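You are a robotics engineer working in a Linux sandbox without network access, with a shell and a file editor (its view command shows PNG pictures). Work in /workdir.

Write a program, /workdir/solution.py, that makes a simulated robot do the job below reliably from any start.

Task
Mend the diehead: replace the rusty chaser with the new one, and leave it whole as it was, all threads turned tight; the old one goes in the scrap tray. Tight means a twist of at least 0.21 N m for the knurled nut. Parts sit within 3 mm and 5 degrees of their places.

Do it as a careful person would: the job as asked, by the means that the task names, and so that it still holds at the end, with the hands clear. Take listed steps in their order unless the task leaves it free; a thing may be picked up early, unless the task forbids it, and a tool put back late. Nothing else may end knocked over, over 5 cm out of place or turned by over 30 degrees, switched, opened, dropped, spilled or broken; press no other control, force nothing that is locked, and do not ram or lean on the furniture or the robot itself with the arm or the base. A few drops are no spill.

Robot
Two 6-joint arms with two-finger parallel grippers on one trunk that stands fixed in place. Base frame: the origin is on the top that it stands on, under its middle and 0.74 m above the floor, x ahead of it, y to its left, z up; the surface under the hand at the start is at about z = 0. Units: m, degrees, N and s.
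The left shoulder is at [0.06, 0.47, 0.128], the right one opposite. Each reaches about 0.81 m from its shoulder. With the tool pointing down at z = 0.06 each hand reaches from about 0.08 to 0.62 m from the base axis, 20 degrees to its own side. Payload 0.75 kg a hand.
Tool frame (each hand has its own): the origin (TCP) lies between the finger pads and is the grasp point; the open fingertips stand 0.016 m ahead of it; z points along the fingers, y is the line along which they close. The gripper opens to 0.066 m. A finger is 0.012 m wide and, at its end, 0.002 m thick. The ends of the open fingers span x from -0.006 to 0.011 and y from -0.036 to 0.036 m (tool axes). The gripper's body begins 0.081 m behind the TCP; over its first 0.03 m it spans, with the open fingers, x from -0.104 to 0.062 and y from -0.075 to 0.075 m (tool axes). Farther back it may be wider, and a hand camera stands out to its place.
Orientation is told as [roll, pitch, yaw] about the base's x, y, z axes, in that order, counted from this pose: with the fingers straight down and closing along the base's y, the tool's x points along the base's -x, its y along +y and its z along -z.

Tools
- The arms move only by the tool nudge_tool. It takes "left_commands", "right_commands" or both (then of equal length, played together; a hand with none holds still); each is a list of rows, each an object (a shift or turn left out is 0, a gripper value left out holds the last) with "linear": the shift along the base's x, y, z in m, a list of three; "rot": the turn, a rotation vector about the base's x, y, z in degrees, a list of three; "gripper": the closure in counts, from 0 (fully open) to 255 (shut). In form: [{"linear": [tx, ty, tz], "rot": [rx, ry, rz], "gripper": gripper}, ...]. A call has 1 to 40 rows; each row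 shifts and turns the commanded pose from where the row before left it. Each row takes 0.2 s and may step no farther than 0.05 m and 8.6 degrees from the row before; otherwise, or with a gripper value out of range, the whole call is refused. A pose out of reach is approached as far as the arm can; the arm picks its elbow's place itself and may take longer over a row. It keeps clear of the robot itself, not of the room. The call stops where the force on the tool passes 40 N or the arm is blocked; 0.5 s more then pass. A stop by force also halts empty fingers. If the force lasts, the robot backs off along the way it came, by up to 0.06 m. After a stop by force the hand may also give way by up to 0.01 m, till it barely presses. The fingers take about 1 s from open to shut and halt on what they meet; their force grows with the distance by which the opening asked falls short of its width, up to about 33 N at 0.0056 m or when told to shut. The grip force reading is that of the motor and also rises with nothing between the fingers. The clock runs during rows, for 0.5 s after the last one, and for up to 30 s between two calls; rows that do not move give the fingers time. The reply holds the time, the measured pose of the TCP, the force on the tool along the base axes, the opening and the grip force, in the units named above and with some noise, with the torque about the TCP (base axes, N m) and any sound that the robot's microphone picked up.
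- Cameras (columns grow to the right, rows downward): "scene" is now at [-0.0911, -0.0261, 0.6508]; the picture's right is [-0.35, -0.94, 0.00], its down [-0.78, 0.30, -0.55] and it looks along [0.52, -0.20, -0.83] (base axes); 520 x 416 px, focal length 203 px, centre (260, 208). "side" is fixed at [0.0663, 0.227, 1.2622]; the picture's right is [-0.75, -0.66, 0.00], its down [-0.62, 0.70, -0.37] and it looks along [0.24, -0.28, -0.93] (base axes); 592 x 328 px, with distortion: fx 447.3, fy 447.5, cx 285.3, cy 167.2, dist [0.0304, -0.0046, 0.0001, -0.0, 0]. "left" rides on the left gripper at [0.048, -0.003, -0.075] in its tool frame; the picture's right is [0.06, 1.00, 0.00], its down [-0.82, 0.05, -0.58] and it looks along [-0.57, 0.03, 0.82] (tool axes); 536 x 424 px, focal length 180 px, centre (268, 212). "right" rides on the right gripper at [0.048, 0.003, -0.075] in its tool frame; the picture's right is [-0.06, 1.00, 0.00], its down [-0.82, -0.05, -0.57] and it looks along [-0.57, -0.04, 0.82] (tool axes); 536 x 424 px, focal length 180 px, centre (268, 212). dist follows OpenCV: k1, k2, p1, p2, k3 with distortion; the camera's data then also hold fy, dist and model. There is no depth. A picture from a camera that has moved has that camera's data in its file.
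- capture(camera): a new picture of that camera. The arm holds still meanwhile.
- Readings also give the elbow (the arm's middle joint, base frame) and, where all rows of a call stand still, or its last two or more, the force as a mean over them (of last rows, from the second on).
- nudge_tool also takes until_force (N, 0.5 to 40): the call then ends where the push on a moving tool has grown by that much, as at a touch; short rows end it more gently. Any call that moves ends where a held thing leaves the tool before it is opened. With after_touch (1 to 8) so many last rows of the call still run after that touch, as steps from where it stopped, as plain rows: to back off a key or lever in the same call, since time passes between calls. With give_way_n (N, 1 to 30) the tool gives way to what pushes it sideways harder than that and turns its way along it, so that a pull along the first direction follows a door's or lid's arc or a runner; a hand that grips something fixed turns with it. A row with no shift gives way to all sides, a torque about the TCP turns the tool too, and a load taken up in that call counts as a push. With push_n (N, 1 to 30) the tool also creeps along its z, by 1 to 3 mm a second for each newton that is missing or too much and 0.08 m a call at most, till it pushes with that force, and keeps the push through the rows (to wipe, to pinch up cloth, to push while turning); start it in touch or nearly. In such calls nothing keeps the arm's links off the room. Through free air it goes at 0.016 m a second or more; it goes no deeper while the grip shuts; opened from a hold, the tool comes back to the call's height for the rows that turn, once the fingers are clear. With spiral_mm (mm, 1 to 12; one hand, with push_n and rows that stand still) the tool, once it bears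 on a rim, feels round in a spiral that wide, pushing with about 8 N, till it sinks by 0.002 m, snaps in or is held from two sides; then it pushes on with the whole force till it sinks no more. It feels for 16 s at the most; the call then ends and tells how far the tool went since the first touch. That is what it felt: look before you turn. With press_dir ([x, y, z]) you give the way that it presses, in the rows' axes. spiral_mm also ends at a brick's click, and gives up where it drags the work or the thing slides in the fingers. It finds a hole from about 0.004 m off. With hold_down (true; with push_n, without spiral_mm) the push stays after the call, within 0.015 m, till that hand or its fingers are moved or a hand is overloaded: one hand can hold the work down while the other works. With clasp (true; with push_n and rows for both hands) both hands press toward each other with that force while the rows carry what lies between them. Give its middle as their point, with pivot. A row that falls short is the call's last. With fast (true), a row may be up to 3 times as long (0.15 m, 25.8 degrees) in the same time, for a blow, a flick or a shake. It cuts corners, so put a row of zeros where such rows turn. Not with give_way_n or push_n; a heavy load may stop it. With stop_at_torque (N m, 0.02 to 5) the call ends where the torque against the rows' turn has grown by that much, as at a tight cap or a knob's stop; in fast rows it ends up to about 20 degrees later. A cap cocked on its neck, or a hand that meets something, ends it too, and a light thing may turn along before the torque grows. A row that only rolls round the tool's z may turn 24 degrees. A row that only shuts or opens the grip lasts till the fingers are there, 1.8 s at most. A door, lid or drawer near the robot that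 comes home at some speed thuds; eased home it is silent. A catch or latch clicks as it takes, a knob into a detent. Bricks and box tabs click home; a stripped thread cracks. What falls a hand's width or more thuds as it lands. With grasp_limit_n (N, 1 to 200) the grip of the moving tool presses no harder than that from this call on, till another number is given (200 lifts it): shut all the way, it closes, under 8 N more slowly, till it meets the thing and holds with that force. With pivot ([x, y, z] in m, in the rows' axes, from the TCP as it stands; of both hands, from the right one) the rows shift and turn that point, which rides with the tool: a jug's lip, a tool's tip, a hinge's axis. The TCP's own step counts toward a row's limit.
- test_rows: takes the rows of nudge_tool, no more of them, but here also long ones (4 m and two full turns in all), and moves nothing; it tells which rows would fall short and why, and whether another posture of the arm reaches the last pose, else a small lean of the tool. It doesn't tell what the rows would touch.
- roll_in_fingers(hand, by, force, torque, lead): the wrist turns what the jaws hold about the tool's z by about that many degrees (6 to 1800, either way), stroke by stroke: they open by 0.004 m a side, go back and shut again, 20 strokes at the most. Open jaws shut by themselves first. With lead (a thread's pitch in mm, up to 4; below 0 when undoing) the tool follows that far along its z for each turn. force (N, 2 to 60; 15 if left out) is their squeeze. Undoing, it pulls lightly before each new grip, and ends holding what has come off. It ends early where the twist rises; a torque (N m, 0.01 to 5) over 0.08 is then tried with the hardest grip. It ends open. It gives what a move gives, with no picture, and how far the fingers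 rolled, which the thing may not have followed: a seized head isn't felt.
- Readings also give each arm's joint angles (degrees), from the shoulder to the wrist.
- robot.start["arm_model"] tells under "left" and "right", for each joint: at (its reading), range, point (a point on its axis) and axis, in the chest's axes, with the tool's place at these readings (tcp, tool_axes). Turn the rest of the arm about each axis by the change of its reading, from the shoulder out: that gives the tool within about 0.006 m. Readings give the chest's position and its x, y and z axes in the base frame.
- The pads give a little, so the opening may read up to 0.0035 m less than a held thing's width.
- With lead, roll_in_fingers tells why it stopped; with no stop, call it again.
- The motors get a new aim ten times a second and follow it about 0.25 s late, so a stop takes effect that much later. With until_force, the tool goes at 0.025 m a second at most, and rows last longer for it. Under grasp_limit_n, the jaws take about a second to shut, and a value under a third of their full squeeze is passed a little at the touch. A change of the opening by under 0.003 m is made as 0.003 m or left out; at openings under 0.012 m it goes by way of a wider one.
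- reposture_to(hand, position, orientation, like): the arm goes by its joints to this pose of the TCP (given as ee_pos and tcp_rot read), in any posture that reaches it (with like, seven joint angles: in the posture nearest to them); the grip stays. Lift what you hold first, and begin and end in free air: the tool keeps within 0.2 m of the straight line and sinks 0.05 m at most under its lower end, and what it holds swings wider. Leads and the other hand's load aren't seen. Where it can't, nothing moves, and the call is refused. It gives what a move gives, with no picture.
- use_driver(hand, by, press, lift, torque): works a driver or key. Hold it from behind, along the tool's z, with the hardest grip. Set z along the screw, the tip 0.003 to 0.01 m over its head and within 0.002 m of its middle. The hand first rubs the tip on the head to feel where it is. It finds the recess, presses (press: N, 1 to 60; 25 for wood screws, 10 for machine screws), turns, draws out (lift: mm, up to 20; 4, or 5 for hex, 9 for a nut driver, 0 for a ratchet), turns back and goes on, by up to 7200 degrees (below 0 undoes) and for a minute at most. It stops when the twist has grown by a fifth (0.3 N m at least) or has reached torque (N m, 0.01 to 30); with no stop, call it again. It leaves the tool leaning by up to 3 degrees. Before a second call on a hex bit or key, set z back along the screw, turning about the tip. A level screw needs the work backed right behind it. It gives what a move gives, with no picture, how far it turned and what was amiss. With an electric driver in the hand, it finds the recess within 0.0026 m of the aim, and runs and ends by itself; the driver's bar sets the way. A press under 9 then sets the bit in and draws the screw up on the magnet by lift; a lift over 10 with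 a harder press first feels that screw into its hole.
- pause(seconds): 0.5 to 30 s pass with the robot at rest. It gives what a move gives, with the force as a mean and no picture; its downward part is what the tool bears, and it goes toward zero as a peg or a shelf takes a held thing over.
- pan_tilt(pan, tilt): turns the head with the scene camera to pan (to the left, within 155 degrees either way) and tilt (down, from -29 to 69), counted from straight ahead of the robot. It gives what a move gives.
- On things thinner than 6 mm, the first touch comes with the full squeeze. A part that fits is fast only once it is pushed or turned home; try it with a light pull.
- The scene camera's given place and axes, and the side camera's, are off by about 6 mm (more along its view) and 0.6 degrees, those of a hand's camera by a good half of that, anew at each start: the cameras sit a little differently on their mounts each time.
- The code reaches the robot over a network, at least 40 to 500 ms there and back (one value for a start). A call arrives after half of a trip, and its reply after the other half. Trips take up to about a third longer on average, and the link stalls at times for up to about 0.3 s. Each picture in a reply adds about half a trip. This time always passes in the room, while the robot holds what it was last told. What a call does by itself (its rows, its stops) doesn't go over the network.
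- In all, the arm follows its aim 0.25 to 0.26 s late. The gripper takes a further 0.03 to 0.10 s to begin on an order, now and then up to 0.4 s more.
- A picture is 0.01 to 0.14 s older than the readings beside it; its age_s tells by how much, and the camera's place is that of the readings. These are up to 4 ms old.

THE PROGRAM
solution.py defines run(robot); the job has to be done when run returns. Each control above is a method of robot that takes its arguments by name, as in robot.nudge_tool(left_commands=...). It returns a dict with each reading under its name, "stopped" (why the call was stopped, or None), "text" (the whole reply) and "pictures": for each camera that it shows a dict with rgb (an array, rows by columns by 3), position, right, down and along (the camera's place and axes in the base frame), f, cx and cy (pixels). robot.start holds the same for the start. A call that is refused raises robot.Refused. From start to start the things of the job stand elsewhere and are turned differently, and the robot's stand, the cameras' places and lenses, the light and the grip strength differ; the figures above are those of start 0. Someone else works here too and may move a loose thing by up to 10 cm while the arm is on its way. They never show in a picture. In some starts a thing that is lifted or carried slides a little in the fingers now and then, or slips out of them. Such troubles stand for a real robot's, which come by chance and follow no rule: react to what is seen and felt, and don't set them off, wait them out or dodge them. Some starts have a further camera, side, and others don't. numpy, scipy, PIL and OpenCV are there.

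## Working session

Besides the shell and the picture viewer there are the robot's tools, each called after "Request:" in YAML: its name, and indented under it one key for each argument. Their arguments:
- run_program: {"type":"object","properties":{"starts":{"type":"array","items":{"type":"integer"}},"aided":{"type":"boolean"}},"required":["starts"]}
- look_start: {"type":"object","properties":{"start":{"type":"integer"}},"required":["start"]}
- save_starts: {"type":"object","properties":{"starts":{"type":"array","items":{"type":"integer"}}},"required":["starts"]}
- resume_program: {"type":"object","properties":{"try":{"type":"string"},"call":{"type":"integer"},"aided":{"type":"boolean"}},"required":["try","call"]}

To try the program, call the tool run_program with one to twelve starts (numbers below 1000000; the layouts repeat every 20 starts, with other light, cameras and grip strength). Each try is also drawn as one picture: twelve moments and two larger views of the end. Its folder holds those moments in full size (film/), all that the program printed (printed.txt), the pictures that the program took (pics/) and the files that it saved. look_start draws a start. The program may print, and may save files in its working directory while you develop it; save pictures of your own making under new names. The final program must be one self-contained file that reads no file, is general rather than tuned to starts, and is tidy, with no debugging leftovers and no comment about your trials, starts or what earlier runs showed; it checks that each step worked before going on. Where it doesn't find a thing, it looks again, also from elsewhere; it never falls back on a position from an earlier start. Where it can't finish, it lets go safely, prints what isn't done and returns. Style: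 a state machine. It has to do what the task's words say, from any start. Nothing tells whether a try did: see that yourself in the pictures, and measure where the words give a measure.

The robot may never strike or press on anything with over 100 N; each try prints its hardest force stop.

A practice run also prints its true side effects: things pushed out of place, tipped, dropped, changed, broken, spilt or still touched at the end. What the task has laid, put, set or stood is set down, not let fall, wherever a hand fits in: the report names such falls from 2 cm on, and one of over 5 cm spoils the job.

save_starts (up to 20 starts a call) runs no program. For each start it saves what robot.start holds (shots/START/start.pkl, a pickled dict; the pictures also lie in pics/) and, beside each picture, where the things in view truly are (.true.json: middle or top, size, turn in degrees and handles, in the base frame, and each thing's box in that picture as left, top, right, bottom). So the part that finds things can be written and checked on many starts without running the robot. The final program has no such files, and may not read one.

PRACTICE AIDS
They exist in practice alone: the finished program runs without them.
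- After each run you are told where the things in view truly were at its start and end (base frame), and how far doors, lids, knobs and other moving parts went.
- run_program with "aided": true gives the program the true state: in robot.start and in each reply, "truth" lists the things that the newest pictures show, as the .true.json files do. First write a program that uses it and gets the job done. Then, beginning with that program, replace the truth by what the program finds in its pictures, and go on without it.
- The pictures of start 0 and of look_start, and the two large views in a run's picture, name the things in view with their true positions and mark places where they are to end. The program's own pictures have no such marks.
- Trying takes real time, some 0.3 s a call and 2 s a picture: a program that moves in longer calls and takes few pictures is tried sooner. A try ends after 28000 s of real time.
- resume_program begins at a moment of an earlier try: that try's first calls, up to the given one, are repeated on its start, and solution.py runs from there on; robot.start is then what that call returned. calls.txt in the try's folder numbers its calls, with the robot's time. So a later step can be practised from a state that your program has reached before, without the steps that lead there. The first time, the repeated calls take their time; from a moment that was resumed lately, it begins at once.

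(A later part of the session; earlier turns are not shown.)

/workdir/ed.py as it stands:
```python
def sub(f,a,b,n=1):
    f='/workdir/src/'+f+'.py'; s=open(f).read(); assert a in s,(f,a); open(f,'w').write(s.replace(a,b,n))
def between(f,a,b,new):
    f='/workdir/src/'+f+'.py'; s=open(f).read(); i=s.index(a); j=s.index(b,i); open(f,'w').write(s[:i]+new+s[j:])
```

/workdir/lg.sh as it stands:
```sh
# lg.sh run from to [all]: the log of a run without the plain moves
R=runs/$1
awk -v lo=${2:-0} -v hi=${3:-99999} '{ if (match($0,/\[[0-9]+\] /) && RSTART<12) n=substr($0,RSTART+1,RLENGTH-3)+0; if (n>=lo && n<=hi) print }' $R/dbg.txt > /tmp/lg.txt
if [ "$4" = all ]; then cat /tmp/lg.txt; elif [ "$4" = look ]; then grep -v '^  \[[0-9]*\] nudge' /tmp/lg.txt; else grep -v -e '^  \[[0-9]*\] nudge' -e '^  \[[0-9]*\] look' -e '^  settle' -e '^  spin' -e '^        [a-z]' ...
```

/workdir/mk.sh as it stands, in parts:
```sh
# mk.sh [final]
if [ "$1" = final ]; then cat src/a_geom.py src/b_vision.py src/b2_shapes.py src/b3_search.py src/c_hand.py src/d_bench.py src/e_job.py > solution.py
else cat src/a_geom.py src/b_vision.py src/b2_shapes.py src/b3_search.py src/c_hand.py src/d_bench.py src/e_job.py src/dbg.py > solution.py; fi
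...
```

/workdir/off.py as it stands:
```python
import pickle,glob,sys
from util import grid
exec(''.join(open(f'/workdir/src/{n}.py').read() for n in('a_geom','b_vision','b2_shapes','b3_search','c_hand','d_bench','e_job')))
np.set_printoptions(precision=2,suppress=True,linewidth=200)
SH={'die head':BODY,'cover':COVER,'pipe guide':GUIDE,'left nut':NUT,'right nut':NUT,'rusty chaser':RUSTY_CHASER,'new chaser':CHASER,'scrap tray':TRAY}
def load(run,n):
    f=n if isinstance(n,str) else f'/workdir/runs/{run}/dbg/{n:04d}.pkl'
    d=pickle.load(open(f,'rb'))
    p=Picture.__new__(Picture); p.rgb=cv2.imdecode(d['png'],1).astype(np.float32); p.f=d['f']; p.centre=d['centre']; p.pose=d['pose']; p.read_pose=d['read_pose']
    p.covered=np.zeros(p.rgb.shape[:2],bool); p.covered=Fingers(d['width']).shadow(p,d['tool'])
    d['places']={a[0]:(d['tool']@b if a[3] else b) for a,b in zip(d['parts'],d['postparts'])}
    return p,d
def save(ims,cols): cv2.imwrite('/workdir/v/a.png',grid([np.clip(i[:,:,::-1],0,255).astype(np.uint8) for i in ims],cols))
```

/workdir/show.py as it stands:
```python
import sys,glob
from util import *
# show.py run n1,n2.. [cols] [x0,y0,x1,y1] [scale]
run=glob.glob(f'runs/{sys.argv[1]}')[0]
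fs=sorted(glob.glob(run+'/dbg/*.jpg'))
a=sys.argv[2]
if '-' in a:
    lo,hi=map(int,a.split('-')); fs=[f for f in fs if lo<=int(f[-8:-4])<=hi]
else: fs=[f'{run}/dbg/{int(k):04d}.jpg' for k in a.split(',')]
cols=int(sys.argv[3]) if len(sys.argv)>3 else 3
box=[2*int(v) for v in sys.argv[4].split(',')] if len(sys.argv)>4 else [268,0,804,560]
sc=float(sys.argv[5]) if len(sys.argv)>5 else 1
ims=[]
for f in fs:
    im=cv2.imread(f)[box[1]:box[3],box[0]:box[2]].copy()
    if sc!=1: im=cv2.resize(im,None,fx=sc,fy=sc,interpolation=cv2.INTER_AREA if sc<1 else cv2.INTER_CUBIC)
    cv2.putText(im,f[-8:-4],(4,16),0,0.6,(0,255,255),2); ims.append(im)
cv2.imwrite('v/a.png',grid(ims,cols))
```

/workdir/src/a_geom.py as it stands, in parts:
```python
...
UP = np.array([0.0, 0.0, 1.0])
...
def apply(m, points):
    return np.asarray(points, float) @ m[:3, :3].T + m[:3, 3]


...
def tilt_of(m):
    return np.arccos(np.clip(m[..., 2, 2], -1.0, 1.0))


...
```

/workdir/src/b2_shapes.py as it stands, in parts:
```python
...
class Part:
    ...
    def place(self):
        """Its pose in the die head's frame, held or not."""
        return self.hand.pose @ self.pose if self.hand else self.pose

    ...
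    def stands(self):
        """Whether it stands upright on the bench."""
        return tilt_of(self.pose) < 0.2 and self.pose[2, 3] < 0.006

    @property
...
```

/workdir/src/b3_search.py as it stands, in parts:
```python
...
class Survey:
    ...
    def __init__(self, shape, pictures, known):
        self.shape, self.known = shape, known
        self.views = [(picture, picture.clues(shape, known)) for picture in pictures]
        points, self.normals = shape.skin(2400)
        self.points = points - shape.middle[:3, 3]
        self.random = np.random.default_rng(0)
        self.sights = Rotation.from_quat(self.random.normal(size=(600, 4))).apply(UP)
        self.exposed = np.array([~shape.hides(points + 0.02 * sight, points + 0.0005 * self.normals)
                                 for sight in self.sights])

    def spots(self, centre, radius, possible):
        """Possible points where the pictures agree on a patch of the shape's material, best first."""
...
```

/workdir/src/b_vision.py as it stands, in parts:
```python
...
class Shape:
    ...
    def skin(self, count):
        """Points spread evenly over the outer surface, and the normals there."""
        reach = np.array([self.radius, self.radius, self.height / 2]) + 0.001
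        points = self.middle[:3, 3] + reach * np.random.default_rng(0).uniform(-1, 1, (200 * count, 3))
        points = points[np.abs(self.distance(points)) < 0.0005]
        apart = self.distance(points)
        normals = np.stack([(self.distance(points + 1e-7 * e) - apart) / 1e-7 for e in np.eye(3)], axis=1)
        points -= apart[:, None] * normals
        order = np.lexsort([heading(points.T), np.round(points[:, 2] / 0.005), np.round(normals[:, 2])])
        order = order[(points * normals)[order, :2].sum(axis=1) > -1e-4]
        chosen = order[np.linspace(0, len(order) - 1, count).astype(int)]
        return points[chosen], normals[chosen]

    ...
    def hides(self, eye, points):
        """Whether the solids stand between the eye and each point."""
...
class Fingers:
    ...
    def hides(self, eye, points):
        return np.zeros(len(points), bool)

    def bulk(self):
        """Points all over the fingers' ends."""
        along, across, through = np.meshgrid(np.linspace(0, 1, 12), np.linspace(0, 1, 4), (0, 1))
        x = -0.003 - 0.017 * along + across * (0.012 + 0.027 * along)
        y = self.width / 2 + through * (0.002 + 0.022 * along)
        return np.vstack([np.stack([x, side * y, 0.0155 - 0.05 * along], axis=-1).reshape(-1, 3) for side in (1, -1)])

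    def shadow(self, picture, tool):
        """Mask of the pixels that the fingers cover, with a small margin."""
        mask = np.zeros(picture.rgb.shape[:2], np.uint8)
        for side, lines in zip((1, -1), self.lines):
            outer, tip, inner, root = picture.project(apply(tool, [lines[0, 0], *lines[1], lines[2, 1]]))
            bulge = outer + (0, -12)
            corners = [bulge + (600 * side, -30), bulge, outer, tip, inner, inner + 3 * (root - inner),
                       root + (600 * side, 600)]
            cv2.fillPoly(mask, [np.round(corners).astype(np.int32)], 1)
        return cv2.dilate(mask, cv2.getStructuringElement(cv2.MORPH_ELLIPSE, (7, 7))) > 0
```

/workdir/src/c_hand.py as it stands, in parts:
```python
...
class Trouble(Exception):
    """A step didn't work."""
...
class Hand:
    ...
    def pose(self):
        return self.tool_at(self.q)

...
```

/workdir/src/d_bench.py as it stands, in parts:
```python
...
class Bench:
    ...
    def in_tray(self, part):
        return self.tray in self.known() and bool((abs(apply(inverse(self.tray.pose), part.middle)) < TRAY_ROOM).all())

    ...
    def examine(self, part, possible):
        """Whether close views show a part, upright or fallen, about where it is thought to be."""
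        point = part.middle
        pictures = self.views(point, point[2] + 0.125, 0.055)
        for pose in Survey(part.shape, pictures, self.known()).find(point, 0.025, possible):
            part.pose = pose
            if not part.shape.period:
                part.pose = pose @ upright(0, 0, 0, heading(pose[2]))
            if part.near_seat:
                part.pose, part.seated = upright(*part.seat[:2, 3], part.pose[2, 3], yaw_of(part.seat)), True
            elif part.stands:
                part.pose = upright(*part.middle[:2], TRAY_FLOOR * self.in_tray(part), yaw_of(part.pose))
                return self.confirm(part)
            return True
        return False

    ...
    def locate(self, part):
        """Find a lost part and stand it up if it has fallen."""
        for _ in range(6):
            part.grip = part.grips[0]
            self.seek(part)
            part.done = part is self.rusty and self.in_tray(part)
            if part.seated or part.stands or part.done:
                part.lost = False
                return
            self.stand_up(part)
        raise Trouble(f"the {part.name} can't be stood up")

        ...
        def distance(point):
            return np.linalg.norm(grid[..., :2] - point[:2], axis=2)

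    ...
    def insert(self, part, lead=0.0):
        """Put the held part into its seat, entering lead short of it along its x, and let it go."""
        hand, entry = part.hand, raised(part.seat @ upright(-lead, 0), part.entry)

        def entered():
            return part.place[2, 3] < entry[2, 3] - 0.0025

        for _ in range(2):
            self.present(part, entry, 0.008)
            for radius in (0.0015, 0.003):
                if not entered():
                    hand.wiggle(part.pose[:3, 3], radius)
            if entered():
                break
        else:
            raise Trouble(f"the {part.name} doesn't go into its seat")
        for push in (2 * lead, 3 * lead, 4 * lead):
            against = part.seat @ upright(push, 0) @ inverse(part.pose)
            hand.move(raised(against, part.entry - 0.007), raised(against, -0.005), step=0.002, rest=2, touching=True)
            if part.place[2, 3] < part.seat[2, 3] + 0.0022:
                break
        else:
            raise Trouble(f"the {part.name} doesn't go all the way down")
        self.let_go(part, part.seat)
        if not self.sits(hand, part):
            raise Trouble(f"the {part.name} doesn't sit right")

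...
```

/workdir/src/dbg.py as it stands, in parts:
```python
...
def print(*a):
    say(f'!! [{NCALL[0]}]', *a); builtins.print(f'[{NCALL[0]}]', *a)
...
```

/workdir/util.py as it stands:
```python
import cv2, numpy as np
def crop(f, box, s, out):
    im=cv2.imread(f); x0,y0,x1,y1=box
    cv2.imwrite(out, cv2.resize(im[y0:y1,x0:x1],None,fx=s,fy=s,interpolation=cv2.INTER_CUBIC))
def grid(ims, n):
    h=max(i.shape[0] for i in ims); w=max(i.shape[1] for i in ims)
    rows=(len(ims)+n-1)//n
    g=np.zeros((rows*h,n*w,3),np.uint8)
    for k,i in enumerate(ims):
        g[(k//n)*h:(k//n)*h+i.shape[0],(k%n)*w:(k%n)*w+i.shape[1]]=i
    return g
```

View /workdir/v/a.png

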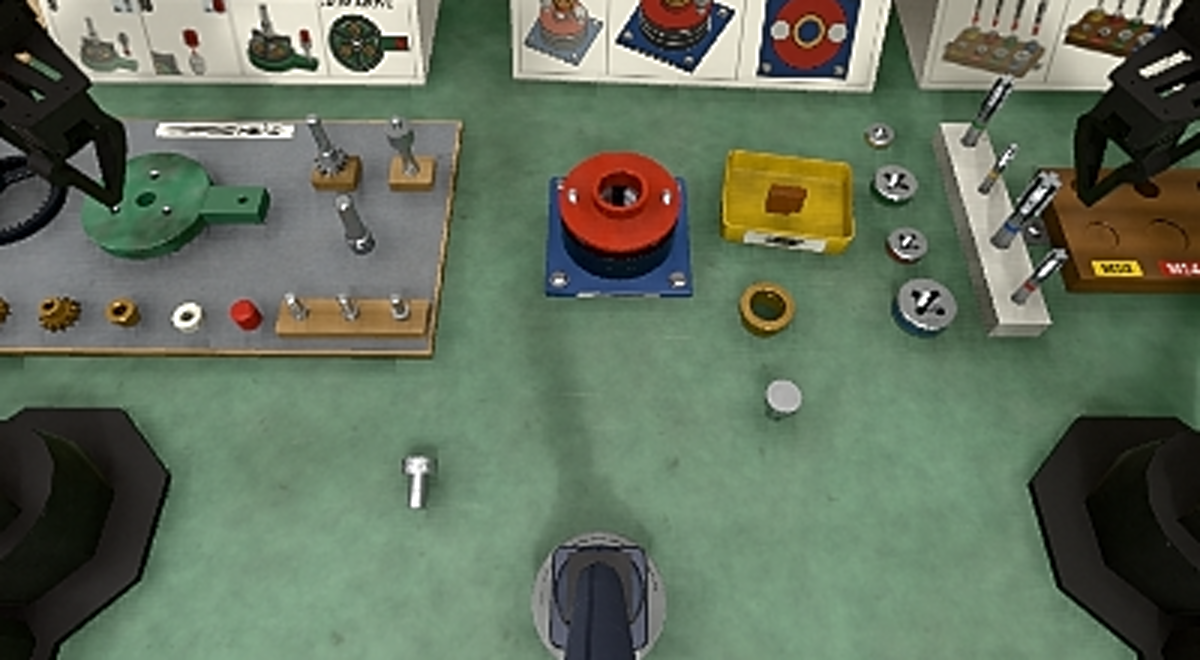

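```bash
cd /workdir && ls runs/027_start1/dbg | grep jpg | sed -n '/0404/,/0420/p;/0497/,/0510/p' | tr '\n' ' '; python3 show.py 027_start1 404,410,503 3 0,0,536,424 0.5; W=170 sh lg.sh 027_start1 1080 1330 | grep -v -e '^CK' -e 'seek ' -e 'locate ' -e 'survey' -e 'held'|head -30; W=200 sh lg.sh 027_start1 1104 1110 all
```

```text
0404.jpg 0410.jpg 0418.jpg 0420.jpg 0497.jpg 0503.jpg 0509.jpg 0513.jpg 0521.jpg 0523.jpg 0525.jpg 0527.jpg 0529.jpg 0531.jpg 0533.jpg 0535.jpg 0537.jpg 0539.jpg 0541.jpg 0543.jpg 0546.jpg 0549.jpg 0553.jpg 0558.jpg 0565.jpg 0570.jpg 0573.jpg 0582.jpg 0586.jpg 0588.jpg 0594.jpg 0599.jpg 0604.jpg 0609.jpg 0613.jpg 0622.jpg 0626.jpg 0628.jpg 0630.jpg 0632.jpg 0634.jpg 0637.jpg 0641.jpg 0645.jpg 0649.jpg 0653.jpg 0659.jpg 0665.jpg 0669.jpg 0677.jpg 0679.jpg 0681.jpg 0683.jpg 0685.jpg 0688.jpg 0692.jpg 0695.jpg 0699.jpg 0703.jpg 0709.jpg 0715.jpg 0720.jpg 0722.jpg 0724.jpg 0726.jpg 0728.jpg 0730.jpg 0732.jpg 0734.jpg 0736.jpg 0738.jpg 0743.jpg 0758.jpg 0762.jpg 0770.jpg 0772.jpg 0774.jpg 0776.jpg 0778.jpg 0780.jpg 0782.jpg 0784.jpg 0786.jpg 0788.jpg 0793.jpg 0799.jpg 0803.jpg 0811.jpg 0813.jpg 0815.jpg 0817.jpg 0819.jpg 0821.jpg 0823.jpg 0825.jpg 0827.jpg 0829.jpg 0834.jpg 0855.jpg 0859.jpg 0867.jpg 0869.jpg 0871.jpg 0873.jpg 0875.jpg 0877.jpg 0879.jpg 0881.jpg 0883.jpg 0885.jpg 0887.jpg 0889.jpg 0892.jpg 0897.jpg 0902.jpg 0905.jpg 0909.jpg 0913.jpg 0915.jpg 0924.jpg 0929.jpg 0932.jpg 0936.jpg 0939.jpg 0941.jpg 0954.jpg 0959.jpg 0962.jpg 0967.jpg 0970.jpg 0972.jpg 0984.jpg 0993.jpg 1002.jpg 1010.jpg 1020.jpg 1028.jpg 1036.jpg 1060.jpg 1065.jpg 1068.jpg 1073.jpg 1083.jpg 1085.jpg 1087.jpg 1089.jpg 1091.jpg 1093.jpg 1095.jpg 1097.jpg 1099.jpg 1101.jpg 1106.jpg 1133.jpg 1135.jpg 1137.jpg 1139.jpg 1141.jpg 1143.jpg 1145.jpg 1147.jpg 1149.jpg 1151.jpg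 1156.jpg 1183.jpg 1185.jpg 1187.jpg 1189.jpg 1191.jpg 1193.jpg 1195.jpg 1197.jpg 1199.jpg 1201.jpg 1206.jpg 1227.jpg 1233.jpg 1241.jpg 1243.jpg 1245.jpg 1247.jpg 1249.jpg 1251.jpg 1253.jpg 1255.jpg 1257.jpg 1259.jpg 1264.jpg 1270.jpg 1275.jpg 1283.jpg 1285.jpg 1287.jpg 1289.jpg 1291.jpg 1293.jpg 1295.jpg 1297.jpg 1299.jpg 1301.jpg 1306.jpg 1312.jpg 1316.jpg 1324.jpg 1326.jpg 1328.jpg 1330.jpg 1332.jpg 1334.jpg 1336.jpg 1339.jpg 1341.jpg 1343.jpg 1349.jpg 1356.jpg 1360.jpg 1368.jpg 1370.jpg 1372.jpg 1374.jpg 1376.jpg 1378.jpg 1380.jpg 1383.jpg 1385.jpg 1387.jpg 1392.jpg 1399.jpg 1403.jpg 1411.jpg 1413.jpg 1415.jpg 1417.jpg 1419.jpg 1421.jpg 1423.jpg 1425.jpg 1427.jpg 1429.jpg 1431.jpg 1433.jpg 1436.jpg 1439.jpg 1444.jpg 1447.jpg 1449.jpg 1461.jpg 1469.jpg 1477.jpg 1485.jpg 1494.jpg 1503.jpg 1515.jpg 1551.jpg 1555.jpg 1558.jpg 1563.jpg 1567.jpg 1569.jpg 1577.jpg 1580.jpg 1583.jpg 1586.jpg 1588.jpg 1589.jpg !! [1080] fit_nuts: the right nut has left the fingers
!! [1080] LOST right nut last [-215. -255.] [([0.0, 45.0, 86.0], 110.0, 0), ([-315.0, -332.0, 20.0], -158.0, 180)]
  * [1101] examine True right nut mid [-314. -332.   20.] tilt 180 z [ 0. -0. -1.] x [ 0.99 -0.13  0.  ] seated False | err [ 1. -0.  0.] Tyaw -158.0 Ttilt 180
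  * [1103] plan_rescue right grip 2 slant 48 -> place [-308. -163.    8.] tilt 76 slant 56
     >> right hand out of reach, approached as far as the arm can: row 4 (row 4: the arm would meet the robot's body; short by 0.011 m and 0.0 degrees)
     >> right hand out of reach, approached as far as the arm can: row 1 (row 1: the arm would meet the robot's body; short by 0.021 m and 0.0 degrees)
     >> right hand out of reach, approached as far as the arm can: row 1 (row 1: the arm would meet the robot's body; short by 0.021 m and 0.0 degrees)
     >> right hand out of reach, approached as far as the arm can: row 1 (row 1: the arm would meet the robot's body; short by 0.021 m and 0.0 degrees)
     >> right hand out of reach, approached as far as the arm can: row 1 (row 1: the arm would meet the robot's body; short by 0.023 m and 0.0 degrees)
     >> right hand out of reach, approached as far as the arm can: row 1 (row 1: the arm would meet the robot's body; short by 0.022 m and 0.0 degrees)
     >> right hand out of reach, approached as far as the arm can: row 1 (row 1: the arm would meet the robot's body; short by 0.021 m and 0.0 degrees)
     >> right hand out of reach, approached as far as the arm can: row 1 (row 1: the arm would meet the robot's body; short by 0.02 m and 0.0 degrees)
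     >> right hand out of reach, approached as far as the arm can: row 1 (row 1: the arm would meet the robot's body; short by 0.022 m and 0.0 degrees)
     >> right hand out of reach, approached as far as the arm can: row 1 (row 1: the arm would meet the robot's body; short by 0.022 m and 0.0 degrees)
     >> right hand out of reach, approached as far as the arm can: row 1 (row 1: the arm would meet the robot's body; short by 0.021 m and 0.0 degrees)
     >> right hand out of reach, approached as far as the arm can: row 1 (row 1: the arm would meet the robot's body; short by 0.022 m and 0.0 degrees)
     >> right hand out of reach, approached as far as the arm can: row 1 (row 1: the arm would meet the robot's body; short by 0.021 m and 0.0 degrees)
     >> right hand out of reach, approached as far as the arm can: row 1 (row 1: the arm would meet the robot's body; short by 0.021 m and 0.0 degrees)
     >> right hand out of reach, approached as far as the arm can: row 1 (row 1: the arm would meet the robot's body; short by 0.021 m and 0.0 degrees)
     >> right hand out of reach, approached as far as the arm can: row 1 (row 1: the arm would meet the robot's body; short by 0.021 m and 0.0 degrees)
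     >> right hand out of reach, approached as far as the arm can: row 1 (row 1: the arm would meet the robot's body; short by 0.021 m and 0.0 degrees)
     >> right hand out of reach, approached as far as the arm can: row 1 (row 1: the arm would meet the robot's body; short by 0.021 m and 0.0 degrees)
     >> right hand out of reach, approached as far as the arm can: row 1 (row 1: the arm would meet the robot's body; short by 0.021 m and 0.0 degrees)
     >> right hand out of reach, approached as far as the arm can: row 1 (row 1: the arm would meet the robot's body; short by 0.021 m and 0.0 degrees)
     >> right hand out of reach, approached as far as the arm can: row 1 (row 1: the arm would meet the robot's body; short by 0.022 m and 0.0 degrees)
     >> right hand out of reach, approached as far as the arm can: row 1 (row 1: the arm would meet the robot's body; short by 0.021 m and 0.0 degrees)
     >> right hand out of reach, approached as far as the arm can: row 1 (row 1: the arm would meet the robot's body; short by 0.022 m and 0.0 degrees)
     >> right hand out of reach, approached as far as the arm can: row 1 (row 1: the arm would meet the robot's body; short by 0.021 m and 0.0 degrees)
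     >> right hand out of reach, approached as far as the arm can: row 1 (row 1: the arm would meet the robot's body; short by 0.023 m and 0.0 degrees)
!! [1130] fit_nuts: the right hand doesn't get to its place
  [1104] nudge 9  t=2666.1 r [0.0479, -0.3347, 0.1572] [0.0, 46.2, 53.4] F[0.2, 0.1, 1.1] M[-0.06, 0.01, 0.06] w=0.0319 g=0.1
  [1105] nudge 6  t=2667.5 r [0.0464, -0.336, 0.0963] [0.2, 46.0, 53.8] F[1.1, 0.1, 1.4] M[-0.08, 0.08, 0.01] w=0.0319 g=0.2
     >> right hand out of reach, approached as far as the arm can: row 4 (row 4: the arm would meet the robot's body; short by 0.011 m and 0.0 degrees)
  [1106] look r [-309. -324.  100.] d [0. 0. 0.] [ 0. -0. -0.] diehe:0/0 cover:0/0 leftn:0/0
  [1107] nudge 3  t=2668.8 r [0.0464, -0.336, 0.0962] [0.2, 46.1, 53.8] F[-0.1, 0.6, 1.6] M[-0.08, 0.06, -0.02] w=0.0319 g=0.0
     >> right hand out of reach, approached as far as the arm can: row 1 (row 1: the arm would meet the robot's body; short by 0.021 m and 0.0 degrees)
  [1108] nudge 3  t=2669.6 r [0.0464, -0.336, 0.0962] [0.2, 46.1, 53.8] F[1.1, 0.3, 0.8] M[-0.07, 0.04, -0.02] w=0.0319 g=0.1
     >> right hand out of reach, approached as far as the arm can: row 1 (row 1: the arm would meet the robot's body; short by 0.021 m and 0.0 degrees)
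  [1109] nudge 3  t=2670.5 r [0.0464, -0.336, 0.0962] [0.2, 46.1, 53.8] F[-0.8, 0.2, 2.2] M[-0.06, 0.06, -0.01] w=0.0319 g=0.0
     >> right hand out of reach, approached as far as the arm can: row 1 (row 1: the arm would meet the robot's body; short by 0.021 m and 0.0 degrees)
  [1110] nudge 3  t=2671.3 r [0.0464, -0.336, 0.0962] [0.2, 46.1, 53.8] F[-0.2, 0.3, 1.6] M[-0.1, 0.07, 0.03] w=0.0319 g=0.0
     >> right hand out of reach, approached as far as the arm can: row 1 (row 1: the arm would meet the robot's body; short by 0.023 m and 0.0 degrees)
```

View /workdir/v/a.png

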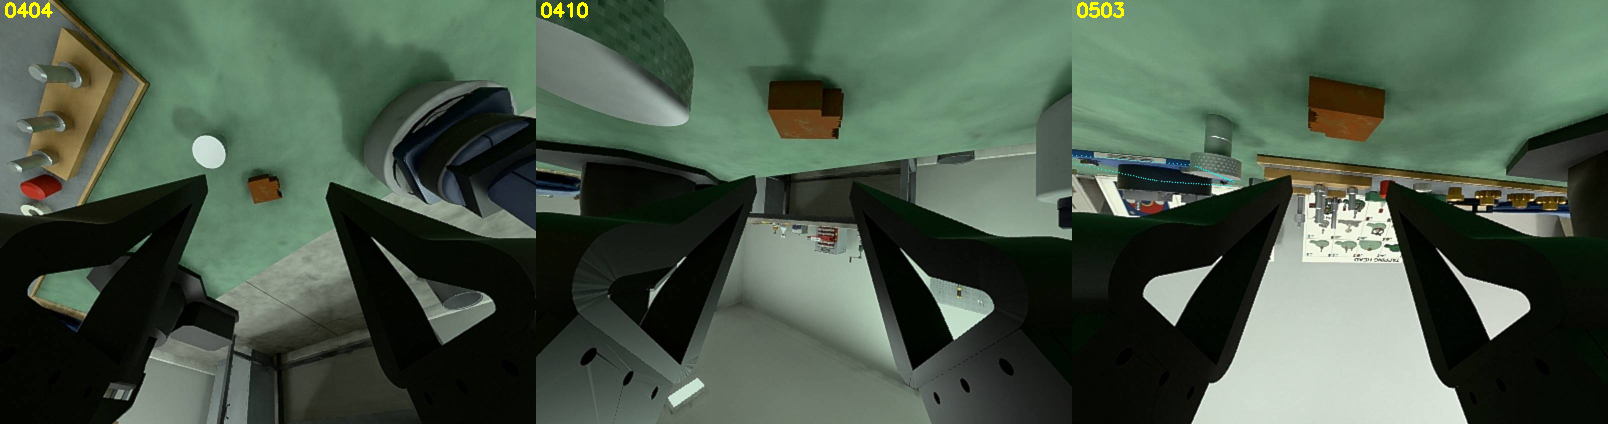

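```bash
cd /workdir && W=190 sh lg.sh 027_start0 605 625 all | head -40; W=190 sh lg.sh 027_start0 645 652 all | head -20; grep -l "all the way down" runs/02*/dbg.txt
```

```text
  [605] look r [-19.  21.  95.] d [-0.2 -0.   0.1] [0. 0. 0.] diehe:66/70
  [606] nudge 4  t=1656.9 r [0.3333, -0.0439, 0.0851] [0.8, 3.4, -47.6] F[3.4, 4.0, -1.3] M[-0.11, 0.06, 0.02] w=0.0132 g=32.9
  [607] look r [-21.  21.  84.] d [-0.1  0.1  0.1] [ 0. -0.  0.] diehe:62/64
  [608] nudge 2  t=1658.4 r [0.3342, -0.0451, 0.0849] [1.2, 3.1, -47.1] F[2.5, 4.9, -0.8] M[-0.05, 0.09, -0.01] w=0.0132 g=32.9
  [609] nudge 2  t=1659.5 r [0.3334, -0.045, 0.0842] [1.2, 3.3, -47.1] F[-0.5, 1.4, -1.4] M[-0.08, 0.02, 0.0] w=0.0132 g=32.8
  [610] nudge 2  t=1660.6 r [0.3338, -0.0433, 0.0877] [1.3, 3.8, -47.4] F[-2.6, -3.4, -1.2] M[0.08, -0.09, -0.01] w=0.0132 g=33.0
  [611] nudge 2  t=1661.7 r [0.3333, -0.044, 0.0883] [0.9, 3.7, -47.4] F[-1.0, 0.0, -1.8] M[0.11, -0.06, 0.03] w=0.0132 g=32.9
  [612] nudge 2  t=1662.8 r [0.335, -0.0444, 0.0868] [1.3, 3.3, -47.5] F[-2.2, -1.7, -0.4] M[0.1, -0.02, -0.02] w=0.0132 g=33.1
  [613] nudge 2  t=1663.9 r [0.3345, -0.0442, 0.0867] [1.3, 3.3, -47.5] F[2.8, 2.9, -0.2] M[-0.05, 0.04, -0.01] w=0.0132 g=33.0
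  [614] nudge 2  t=1665.0 r [0.3331, -0.0443, 0.0852] [1.2, 3.2, -47.4] F[3.0, 2.3, -1.6] M[-0.08, 0.02, -0.01] w=0.0132 g=33.2
  settle 6 [-0.7  0.2 -1.2] [ 0.  -0.3  0. ]
  [615] nudge 8  t=1667.3 r [0.3339, -0.0455, 0.0753] [0.1, 3.0, -47.5] F[-0.7, -1.4, -1.3] M[0.2, -0.17, -0.01] w=0.0132 g=32.7
  * [615] dip [-22.8  21.9  38.9][-0.2 -0.4][-0.7, -1.4, -1.3]
  [616] nudge 13  t=1670.6 r [0.3334, -0.0438, 0.0698] [0.7, 3.5, -47.6] F[-0.6, -2.2, 15.1] M[-0.21, 0.14, 0.09] w=0.0132 g=32.9
  [617] nudge 14  t=1674.1 r [0.3332, -0.0435, 0.0697] [0.5, 3.0, -47.6] F[-2.1, -4.3, 15.5] M[-0.09, 0.21, 0.07] w=0.0132 g=33.1
  [618] nudge 15  t=1677.8 r [0.3332, -0.0436, 0.0698] [0.3, 3.2, -47.9] F[-1.5, -6.0, 15.3] M[-0.26, 0.12, 0.08] w=0.0132 g=32.9
!! [618] fit_new_chaser: the new chaser doesn't go all the way down
  [619] nudge 6  t=1679.7 r [0.3265, -0.041, 0.0928] [-0.1, 3.1, -47.4] F[0.8, 1.1, -3.0] M[0.09, -0.02, 0.01] w=0.0132 g=33.3
  * [620] spot new chaser base [ 288. -288.] yaw 135
  [621] nudge 2  t=1681.2 r [0.3264, -0.0409, 0.1227] [0.0, 3.2, -47.2] F[1.5, 0.2, -3.7] M[0.12, -0.06, -0.01] w=0.0132 g=32.8
  [622] nudge 10  t=1684.0 r [0.2901, -0.287, 0.1253] [1.7, 3.1, -48.1] F[2.9, 2.2, -1.2] M[-0.02, 0.09, 0.04] w=0.0132 g=33.2
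  [623] nudge 4  t=1685.5 r [0.2916, -0.2911, 0.0738] [1.6, 2.3, -48.2] F[0.5, 0.2, 1.1] M[-0.04, 0.09, -0.03] w=0.0132 g=32.8
  [624] look r [ -62. -227.   73.] d [-0.  -0.1 -0.1] [-0. -0.  0.] diehe:19/19
  [625] nudge 5  t=1687.6 r [0.2901, -0.2883, 0.0435] [1.5, 2.6, -48.6] F[0.1, 0.1, 0.7] M[-0.1, 0.07, 0.01] w=0.0132 g=33.0
  settle 0 [-1.   1.4 -0.6] [0.1 0.3 0. ]
  [645] look r [-19.  19.  81.] d [ 0.1 -0.   0. ] [ 0. -0.  0.] diehe:63/66
  [646] nudge 3  t=1713.2 r [0.3337, -0.0454, 0.0868] [1.1, 2.7, -47.7] F[-0.5, 1.3, -3.6] M[0.06, -0.06, -0.02] w=0.0132 g=32.7
  settle 0 [-0.4 -0.4  0.1] [-0.1 -0.3 -0.3]
  [647] nudge 9  t=1715.7 r [0.3339, -0.0455, 0.0777] [0.1, 2.6, -47.8] F[-0.5, 0.0, -0.2] M[-0.05, -0.05, 0.01] w=0.0132 g=32.7
  * [647] dip [-23.1  22.5  40.9][ 0.1 -0.7][-0.5, 0.0, -0.2]
  [648] nudge 13  t=1719.0 r [0.333, -0.044, 0.0673] [0.5, 3.0, -47.7] F[-1.0, -2.8, 11.6] M[-0.25, 0.08, 0.09] w=0.0132 g=33.1
  * let_go new chaser [-0.   0.3  0.5] [ 0.1  0.1 -0.2] [-1.0, -2.8, 11.6]
  [649] nudge 1  t=1719.9 r [0.3332, -0.0442, 0.0675] [0.5, 3.2, -47.7] F[-0.8, 0.6, 0.2] M[0.04, -0.08, 0.01] w=0.0132 g=33.2
  [650] nudge 1  t=1721.0 r [0.3332, -0.0442, 0.0675] [0.5, 3.2, -47.7] F[2.0, 1.9, -0.6] M[-0.05, -0.01, -0.03] w=0.0262 g=0.0
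  [651] nudge 7  t=1723.1 r [0.3335, -0.0437, 0.099] [0.6, 3.2, -47.4] F[0.3, 1.4, -1.9] M[0.08, -0.09, 0.0] w=0.0262 g=0.1
  [652] look r [-20.  22.  98.] d [-0.1 -0.1 -0. ] [0. 0. 0.] diehe:62/66 newch:86/86
        new chaser [-24.   24.2  31.1] [0.1 0. ] yaw 134.8 | err [0. 0. 1.] Tyaw 135.0 Ttilt 0
  * [652] sits new chaser True
CK 652 fit_cover t=1723.1 cpu=933
runs/027_start0/dbg.txt
```

```bash
cd /workdir && python3 - <<'EOF'
from ed import *
sub('b_vision',"""        \"\"\"Points spread evenly over the outer surface, and the normals there.\"\"\"""","""        \"\"\"Points spread evenly over the surface, and the normals there.\"\"\"""")
sub('b_vision',"""        order = order[(points * normals)[order, :2].sum(axis=1) > -1e-4]
""","")
sub('b3_search',"""        self.sights = Rotation.from_quat(self.random.normal(size=(600, 4))).apply(UP)
        self.exposed = np.array([~shape.hides(points + 0.02 * sight, points + 0.0005 * self.normals)
                                 for sight in self.sights])
""","""        self.sights = Rotation.from_quat(self.random.normal(size=(600, 4))).apply(UP)
        steps = shape.radius * np.linspace(0.1, 1.3, 16)[:, None, None] ** 2
        self.exposed = np.array([shape.distance(points + 0.0005 * self.normals + steps * sight).min(axis=0) > 0
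                                 for sight in self.sights])
""")
between('b_vision',"    def bulk(self):","    def shadow(",'''    def bulk(self):
        """Points all over the fingers."""
        along, across, through = np.meshgrid(np.linspace(0, 1.8, 20), np.linspace(0, 1, 4), (0, 0.5, 1))
        x = -0.003 - 0.017 * along + across * (0.012 + 0.027 * along)
        y = self.width / 2 + through * (0.002 + 0.022 * along)
        return np.vstack([np.stack([x, side * y, 0.0155 - 0.05 * along], axis=-1).reshape(-1, 3) for side in (1, -1)])

''')
sub('b2_shapes',"""        return tilt_of(self.pose) < 0.2 and self.pose[2, 3] < 0.006
""","""        return np.abs(apply(self.pose, self.shape.points) - self.shape.points)[:, 2].max() < 0.004
""")
sub('d_bench',"TRAY_FLOOR * self.in_tray(part)","0")
sub('d_bench',"""            elif part.stands:
                part.pose = upright""","""            elif part.stands and not self.in_tray(part):
                part.pose = upright""")
sub('d_bench',"""            if part.seated or part.stands or part.done:
""","""            if part.seated or part.done or (part.stands and not self.in_tray(part)):
""")
sub('d_bench',"""                break
        else:
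            raise Trouble(f"the {part.name} doesn't go all the way down")""","""                break
        if part.place[2, 3] > part.seat[2, 3] + 0.005:
            raise Trouble(f"the {part.name} doesn't go all the way down")""")
EOF
cat > t21.py <<'EOF'
from t9 import *
if __name__=='__main__':
    b=[p for p in base if p.shape is not COVER]; C=(0.025,'COVER','die head cover')
    for o in Pool(2).map(f,[('027_start0',(321,330),b,(.1,0),*C),('027_start0',(353,362),b,(.1,0),*C),('027_start0',(384+1,394),b,(.1,0),*C),('027_start0',(534,545),b,(-.31,-.09),*C)],1): print(o)
EOF
python3 t21.py; python3 t9.py
```

```text
027_start0 322 23s [([107.0, -3.0, 34.0], 26)]
   1.70 fill 0.95 off 0.8 [107.  -5.  34.]tilt 25 head -4
027_start0 354 22s [([110.0, -2.0, 34.0], 25)]
   1.71 fill 0.94 off 0.8 [110.  -3.  33.]tilt 25 head 3
027_start0 386 22s [([111.0, -3.0, 34.0], 25)]
   1.71 fill 0.94 off 0.6 [111.  -4.  34.]tilt 25 head -0
027_start0 535 6s [([-312.0, -91.0, 11.0], 0)]
   1.42 fill 0.87 off 1.0 [-312.  -90.   13.]tilt 3 head 25
026_start0 722 40s [([-143.0, -20.0, 14.0], 0)]
   0.57 fill 0.75 off 1.0 [-143.  -20.   14.]tilt 0 head -63
   0.56 fill 0.74 off 1.0 [-143.  -19.   14.]tilt 1 head -143
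026_start3 87 163s [([-3.0, 1.0, 89.0], 27)]
   0.56 fill 0.69 off 1.0 [-3.  1. 89.]tilt 23 head 167
   0.54 fill 0.66 off 1.0 [-3.  1. 89.]tilt 27 head 160
   0.54 fill 0.61 off 1.0 [-5.  2. 96.]tilt 30 head -167
026_start3 169 16s [([-220.0, 84.0, 14.0], 0)]
   0.57 fill 0.67 off 1.0 [-219.   84.   15.]tilt 1 head -5
   0.56 fill 0.68 off 1.0 [-221.   85.   15.]tilt 2 head -52
026_start3 128 24s [([-123.0, 86.0, 23.0], 75)]
   0.61 fill 0.72 off 1.0 [-121.   85.   22.]tilt 76 head -98
024_start7 420 27s [([-115.0, 141.0, 13.0], 76), ([20.0, -195.0, 20.0], 0)]
   0.16 fill 0.32 off 1.0 [-114.  140.   13.]tilt 76 head -11
026_start1 266 28s [([-212.0, 172.0, 20.0], 0), ([53.0, -145.0, 20.0], 180)]
   0.13 fill 0.27 off 1.0 [  54. -146.   20.]tilt 180 head -54
023_start17 144 157s [([-2.0, 4.0, 70.0], 145), ([0.0, -45.0, 86.0], 0)]
   0.41 fill 0.42 off 1.0 [-3.  3. 71.]tilt 147 head -48
   0.39 fill 0.40 off 1.0 [-2.  4. 70.]tilt 147 head -46
   0.39 fill 0.40 off 1.0 [-3.  5. 71.]tilt 149 head -51
025_start17 175 101s [([4.0, 4.0, 70.0], 149), ([0.0, -45.0, 86.0], 0)]
   0.15 fill 0.28 off 1.0 [ 3.  3. 73.]tilt 138 head -135
   0.15 fill 0.29 off 1.0 [ 3.  1. 74.]tilt 136 head -133
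   0.08 fill 0.22 off 1.0 [ 3. -2. 23.]tilt 34 head 136
025_start17 197 102s [([4.0, 4.0, 70.0], 149), ([0.0, -45.0, 86.0], 0)]
   0.14 fill 0.24 off 1.0 [ 4.  4. 70.]tilt 149 head -128
   0.14 fill 0.27 off 1.0 [ 3.  2. 74.]tilt 137 head -129
   0.08 fill 0.26 off 1.0 [-7. -0. 60.]tilt 58 head 1
025_start17 219 97s [([4.0, 4.0, 70.0], 149), ([0.0, -45.0, 86.0], 0)]
   0.14 fill 0.26 off 1.0 [ 2.  3. 74.]tilt 138 head -130
   0.11 fill 0.21 off 1.0 [ 5.  4. 75.]tilt 139 head -133
   0.05 fill 0.16 off 1.0 [ 0. -4. 22.]tilt 35 head 125
```

```bash
cd /workdir && cat mk.sh && wc -l src/*.py && cat stress.txt && ls resume.txt 2>/dev/null; sh mk.sh final && wc -l solution.py
```

```text
# mk.sh [final]
if [ "$1" = final ]; then cat src/a_geom.py src/b_vision.py src/b2_shapes.py src/b3_search.py src/c_hand.py src/d_bench.py src/e_job.py > solution.py
else cat src/a_geom.py src/b_vision.py src/b2_shapes.py src/b3_search.py src/c_hand.py src/d_bench.py src/e_job.py src/dbg.py > solution.py; fi
python3 -m py_compile solution.py; python3 -m pyflakes solution.py 2>/dev/null | head
   146 src/a_geom.py
   119 src/b2_shapes.py
   108 src/b3_search.py
   322 src/b_vision.py
   366 src/c_hand.py
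   524 src/d_bench.py
   191 src/dbg.py
   223 src/e_job.py
  1999 total
{
0.3403: [('remove_cover','cover','lift',(0.003,0.003,0.012),(0,0,0)), ('fit_guide','pipe guide','lift',(0,0,0.02),(45,0,0))],
0.3239: [('scrap_rusty_chaser','rusty chaser','lift',(0,0,0.012),(0,0,0)), ('fit_nuts','right nut','lift',(0,0,0.02),(0,35,0))],
0.3339: [('fit_new_chaser','new chaser','lift',(0,0,0.02),(-30,20,0))],
0.282: [('remove_guide','pipe guide','lift',(0.008,0,0.012),(0,0,0)), ('remove_cover','cover','lift',(0.01,0.02,0.012),(0,0,0))],
}
resume.txt
1808 solution.py
```

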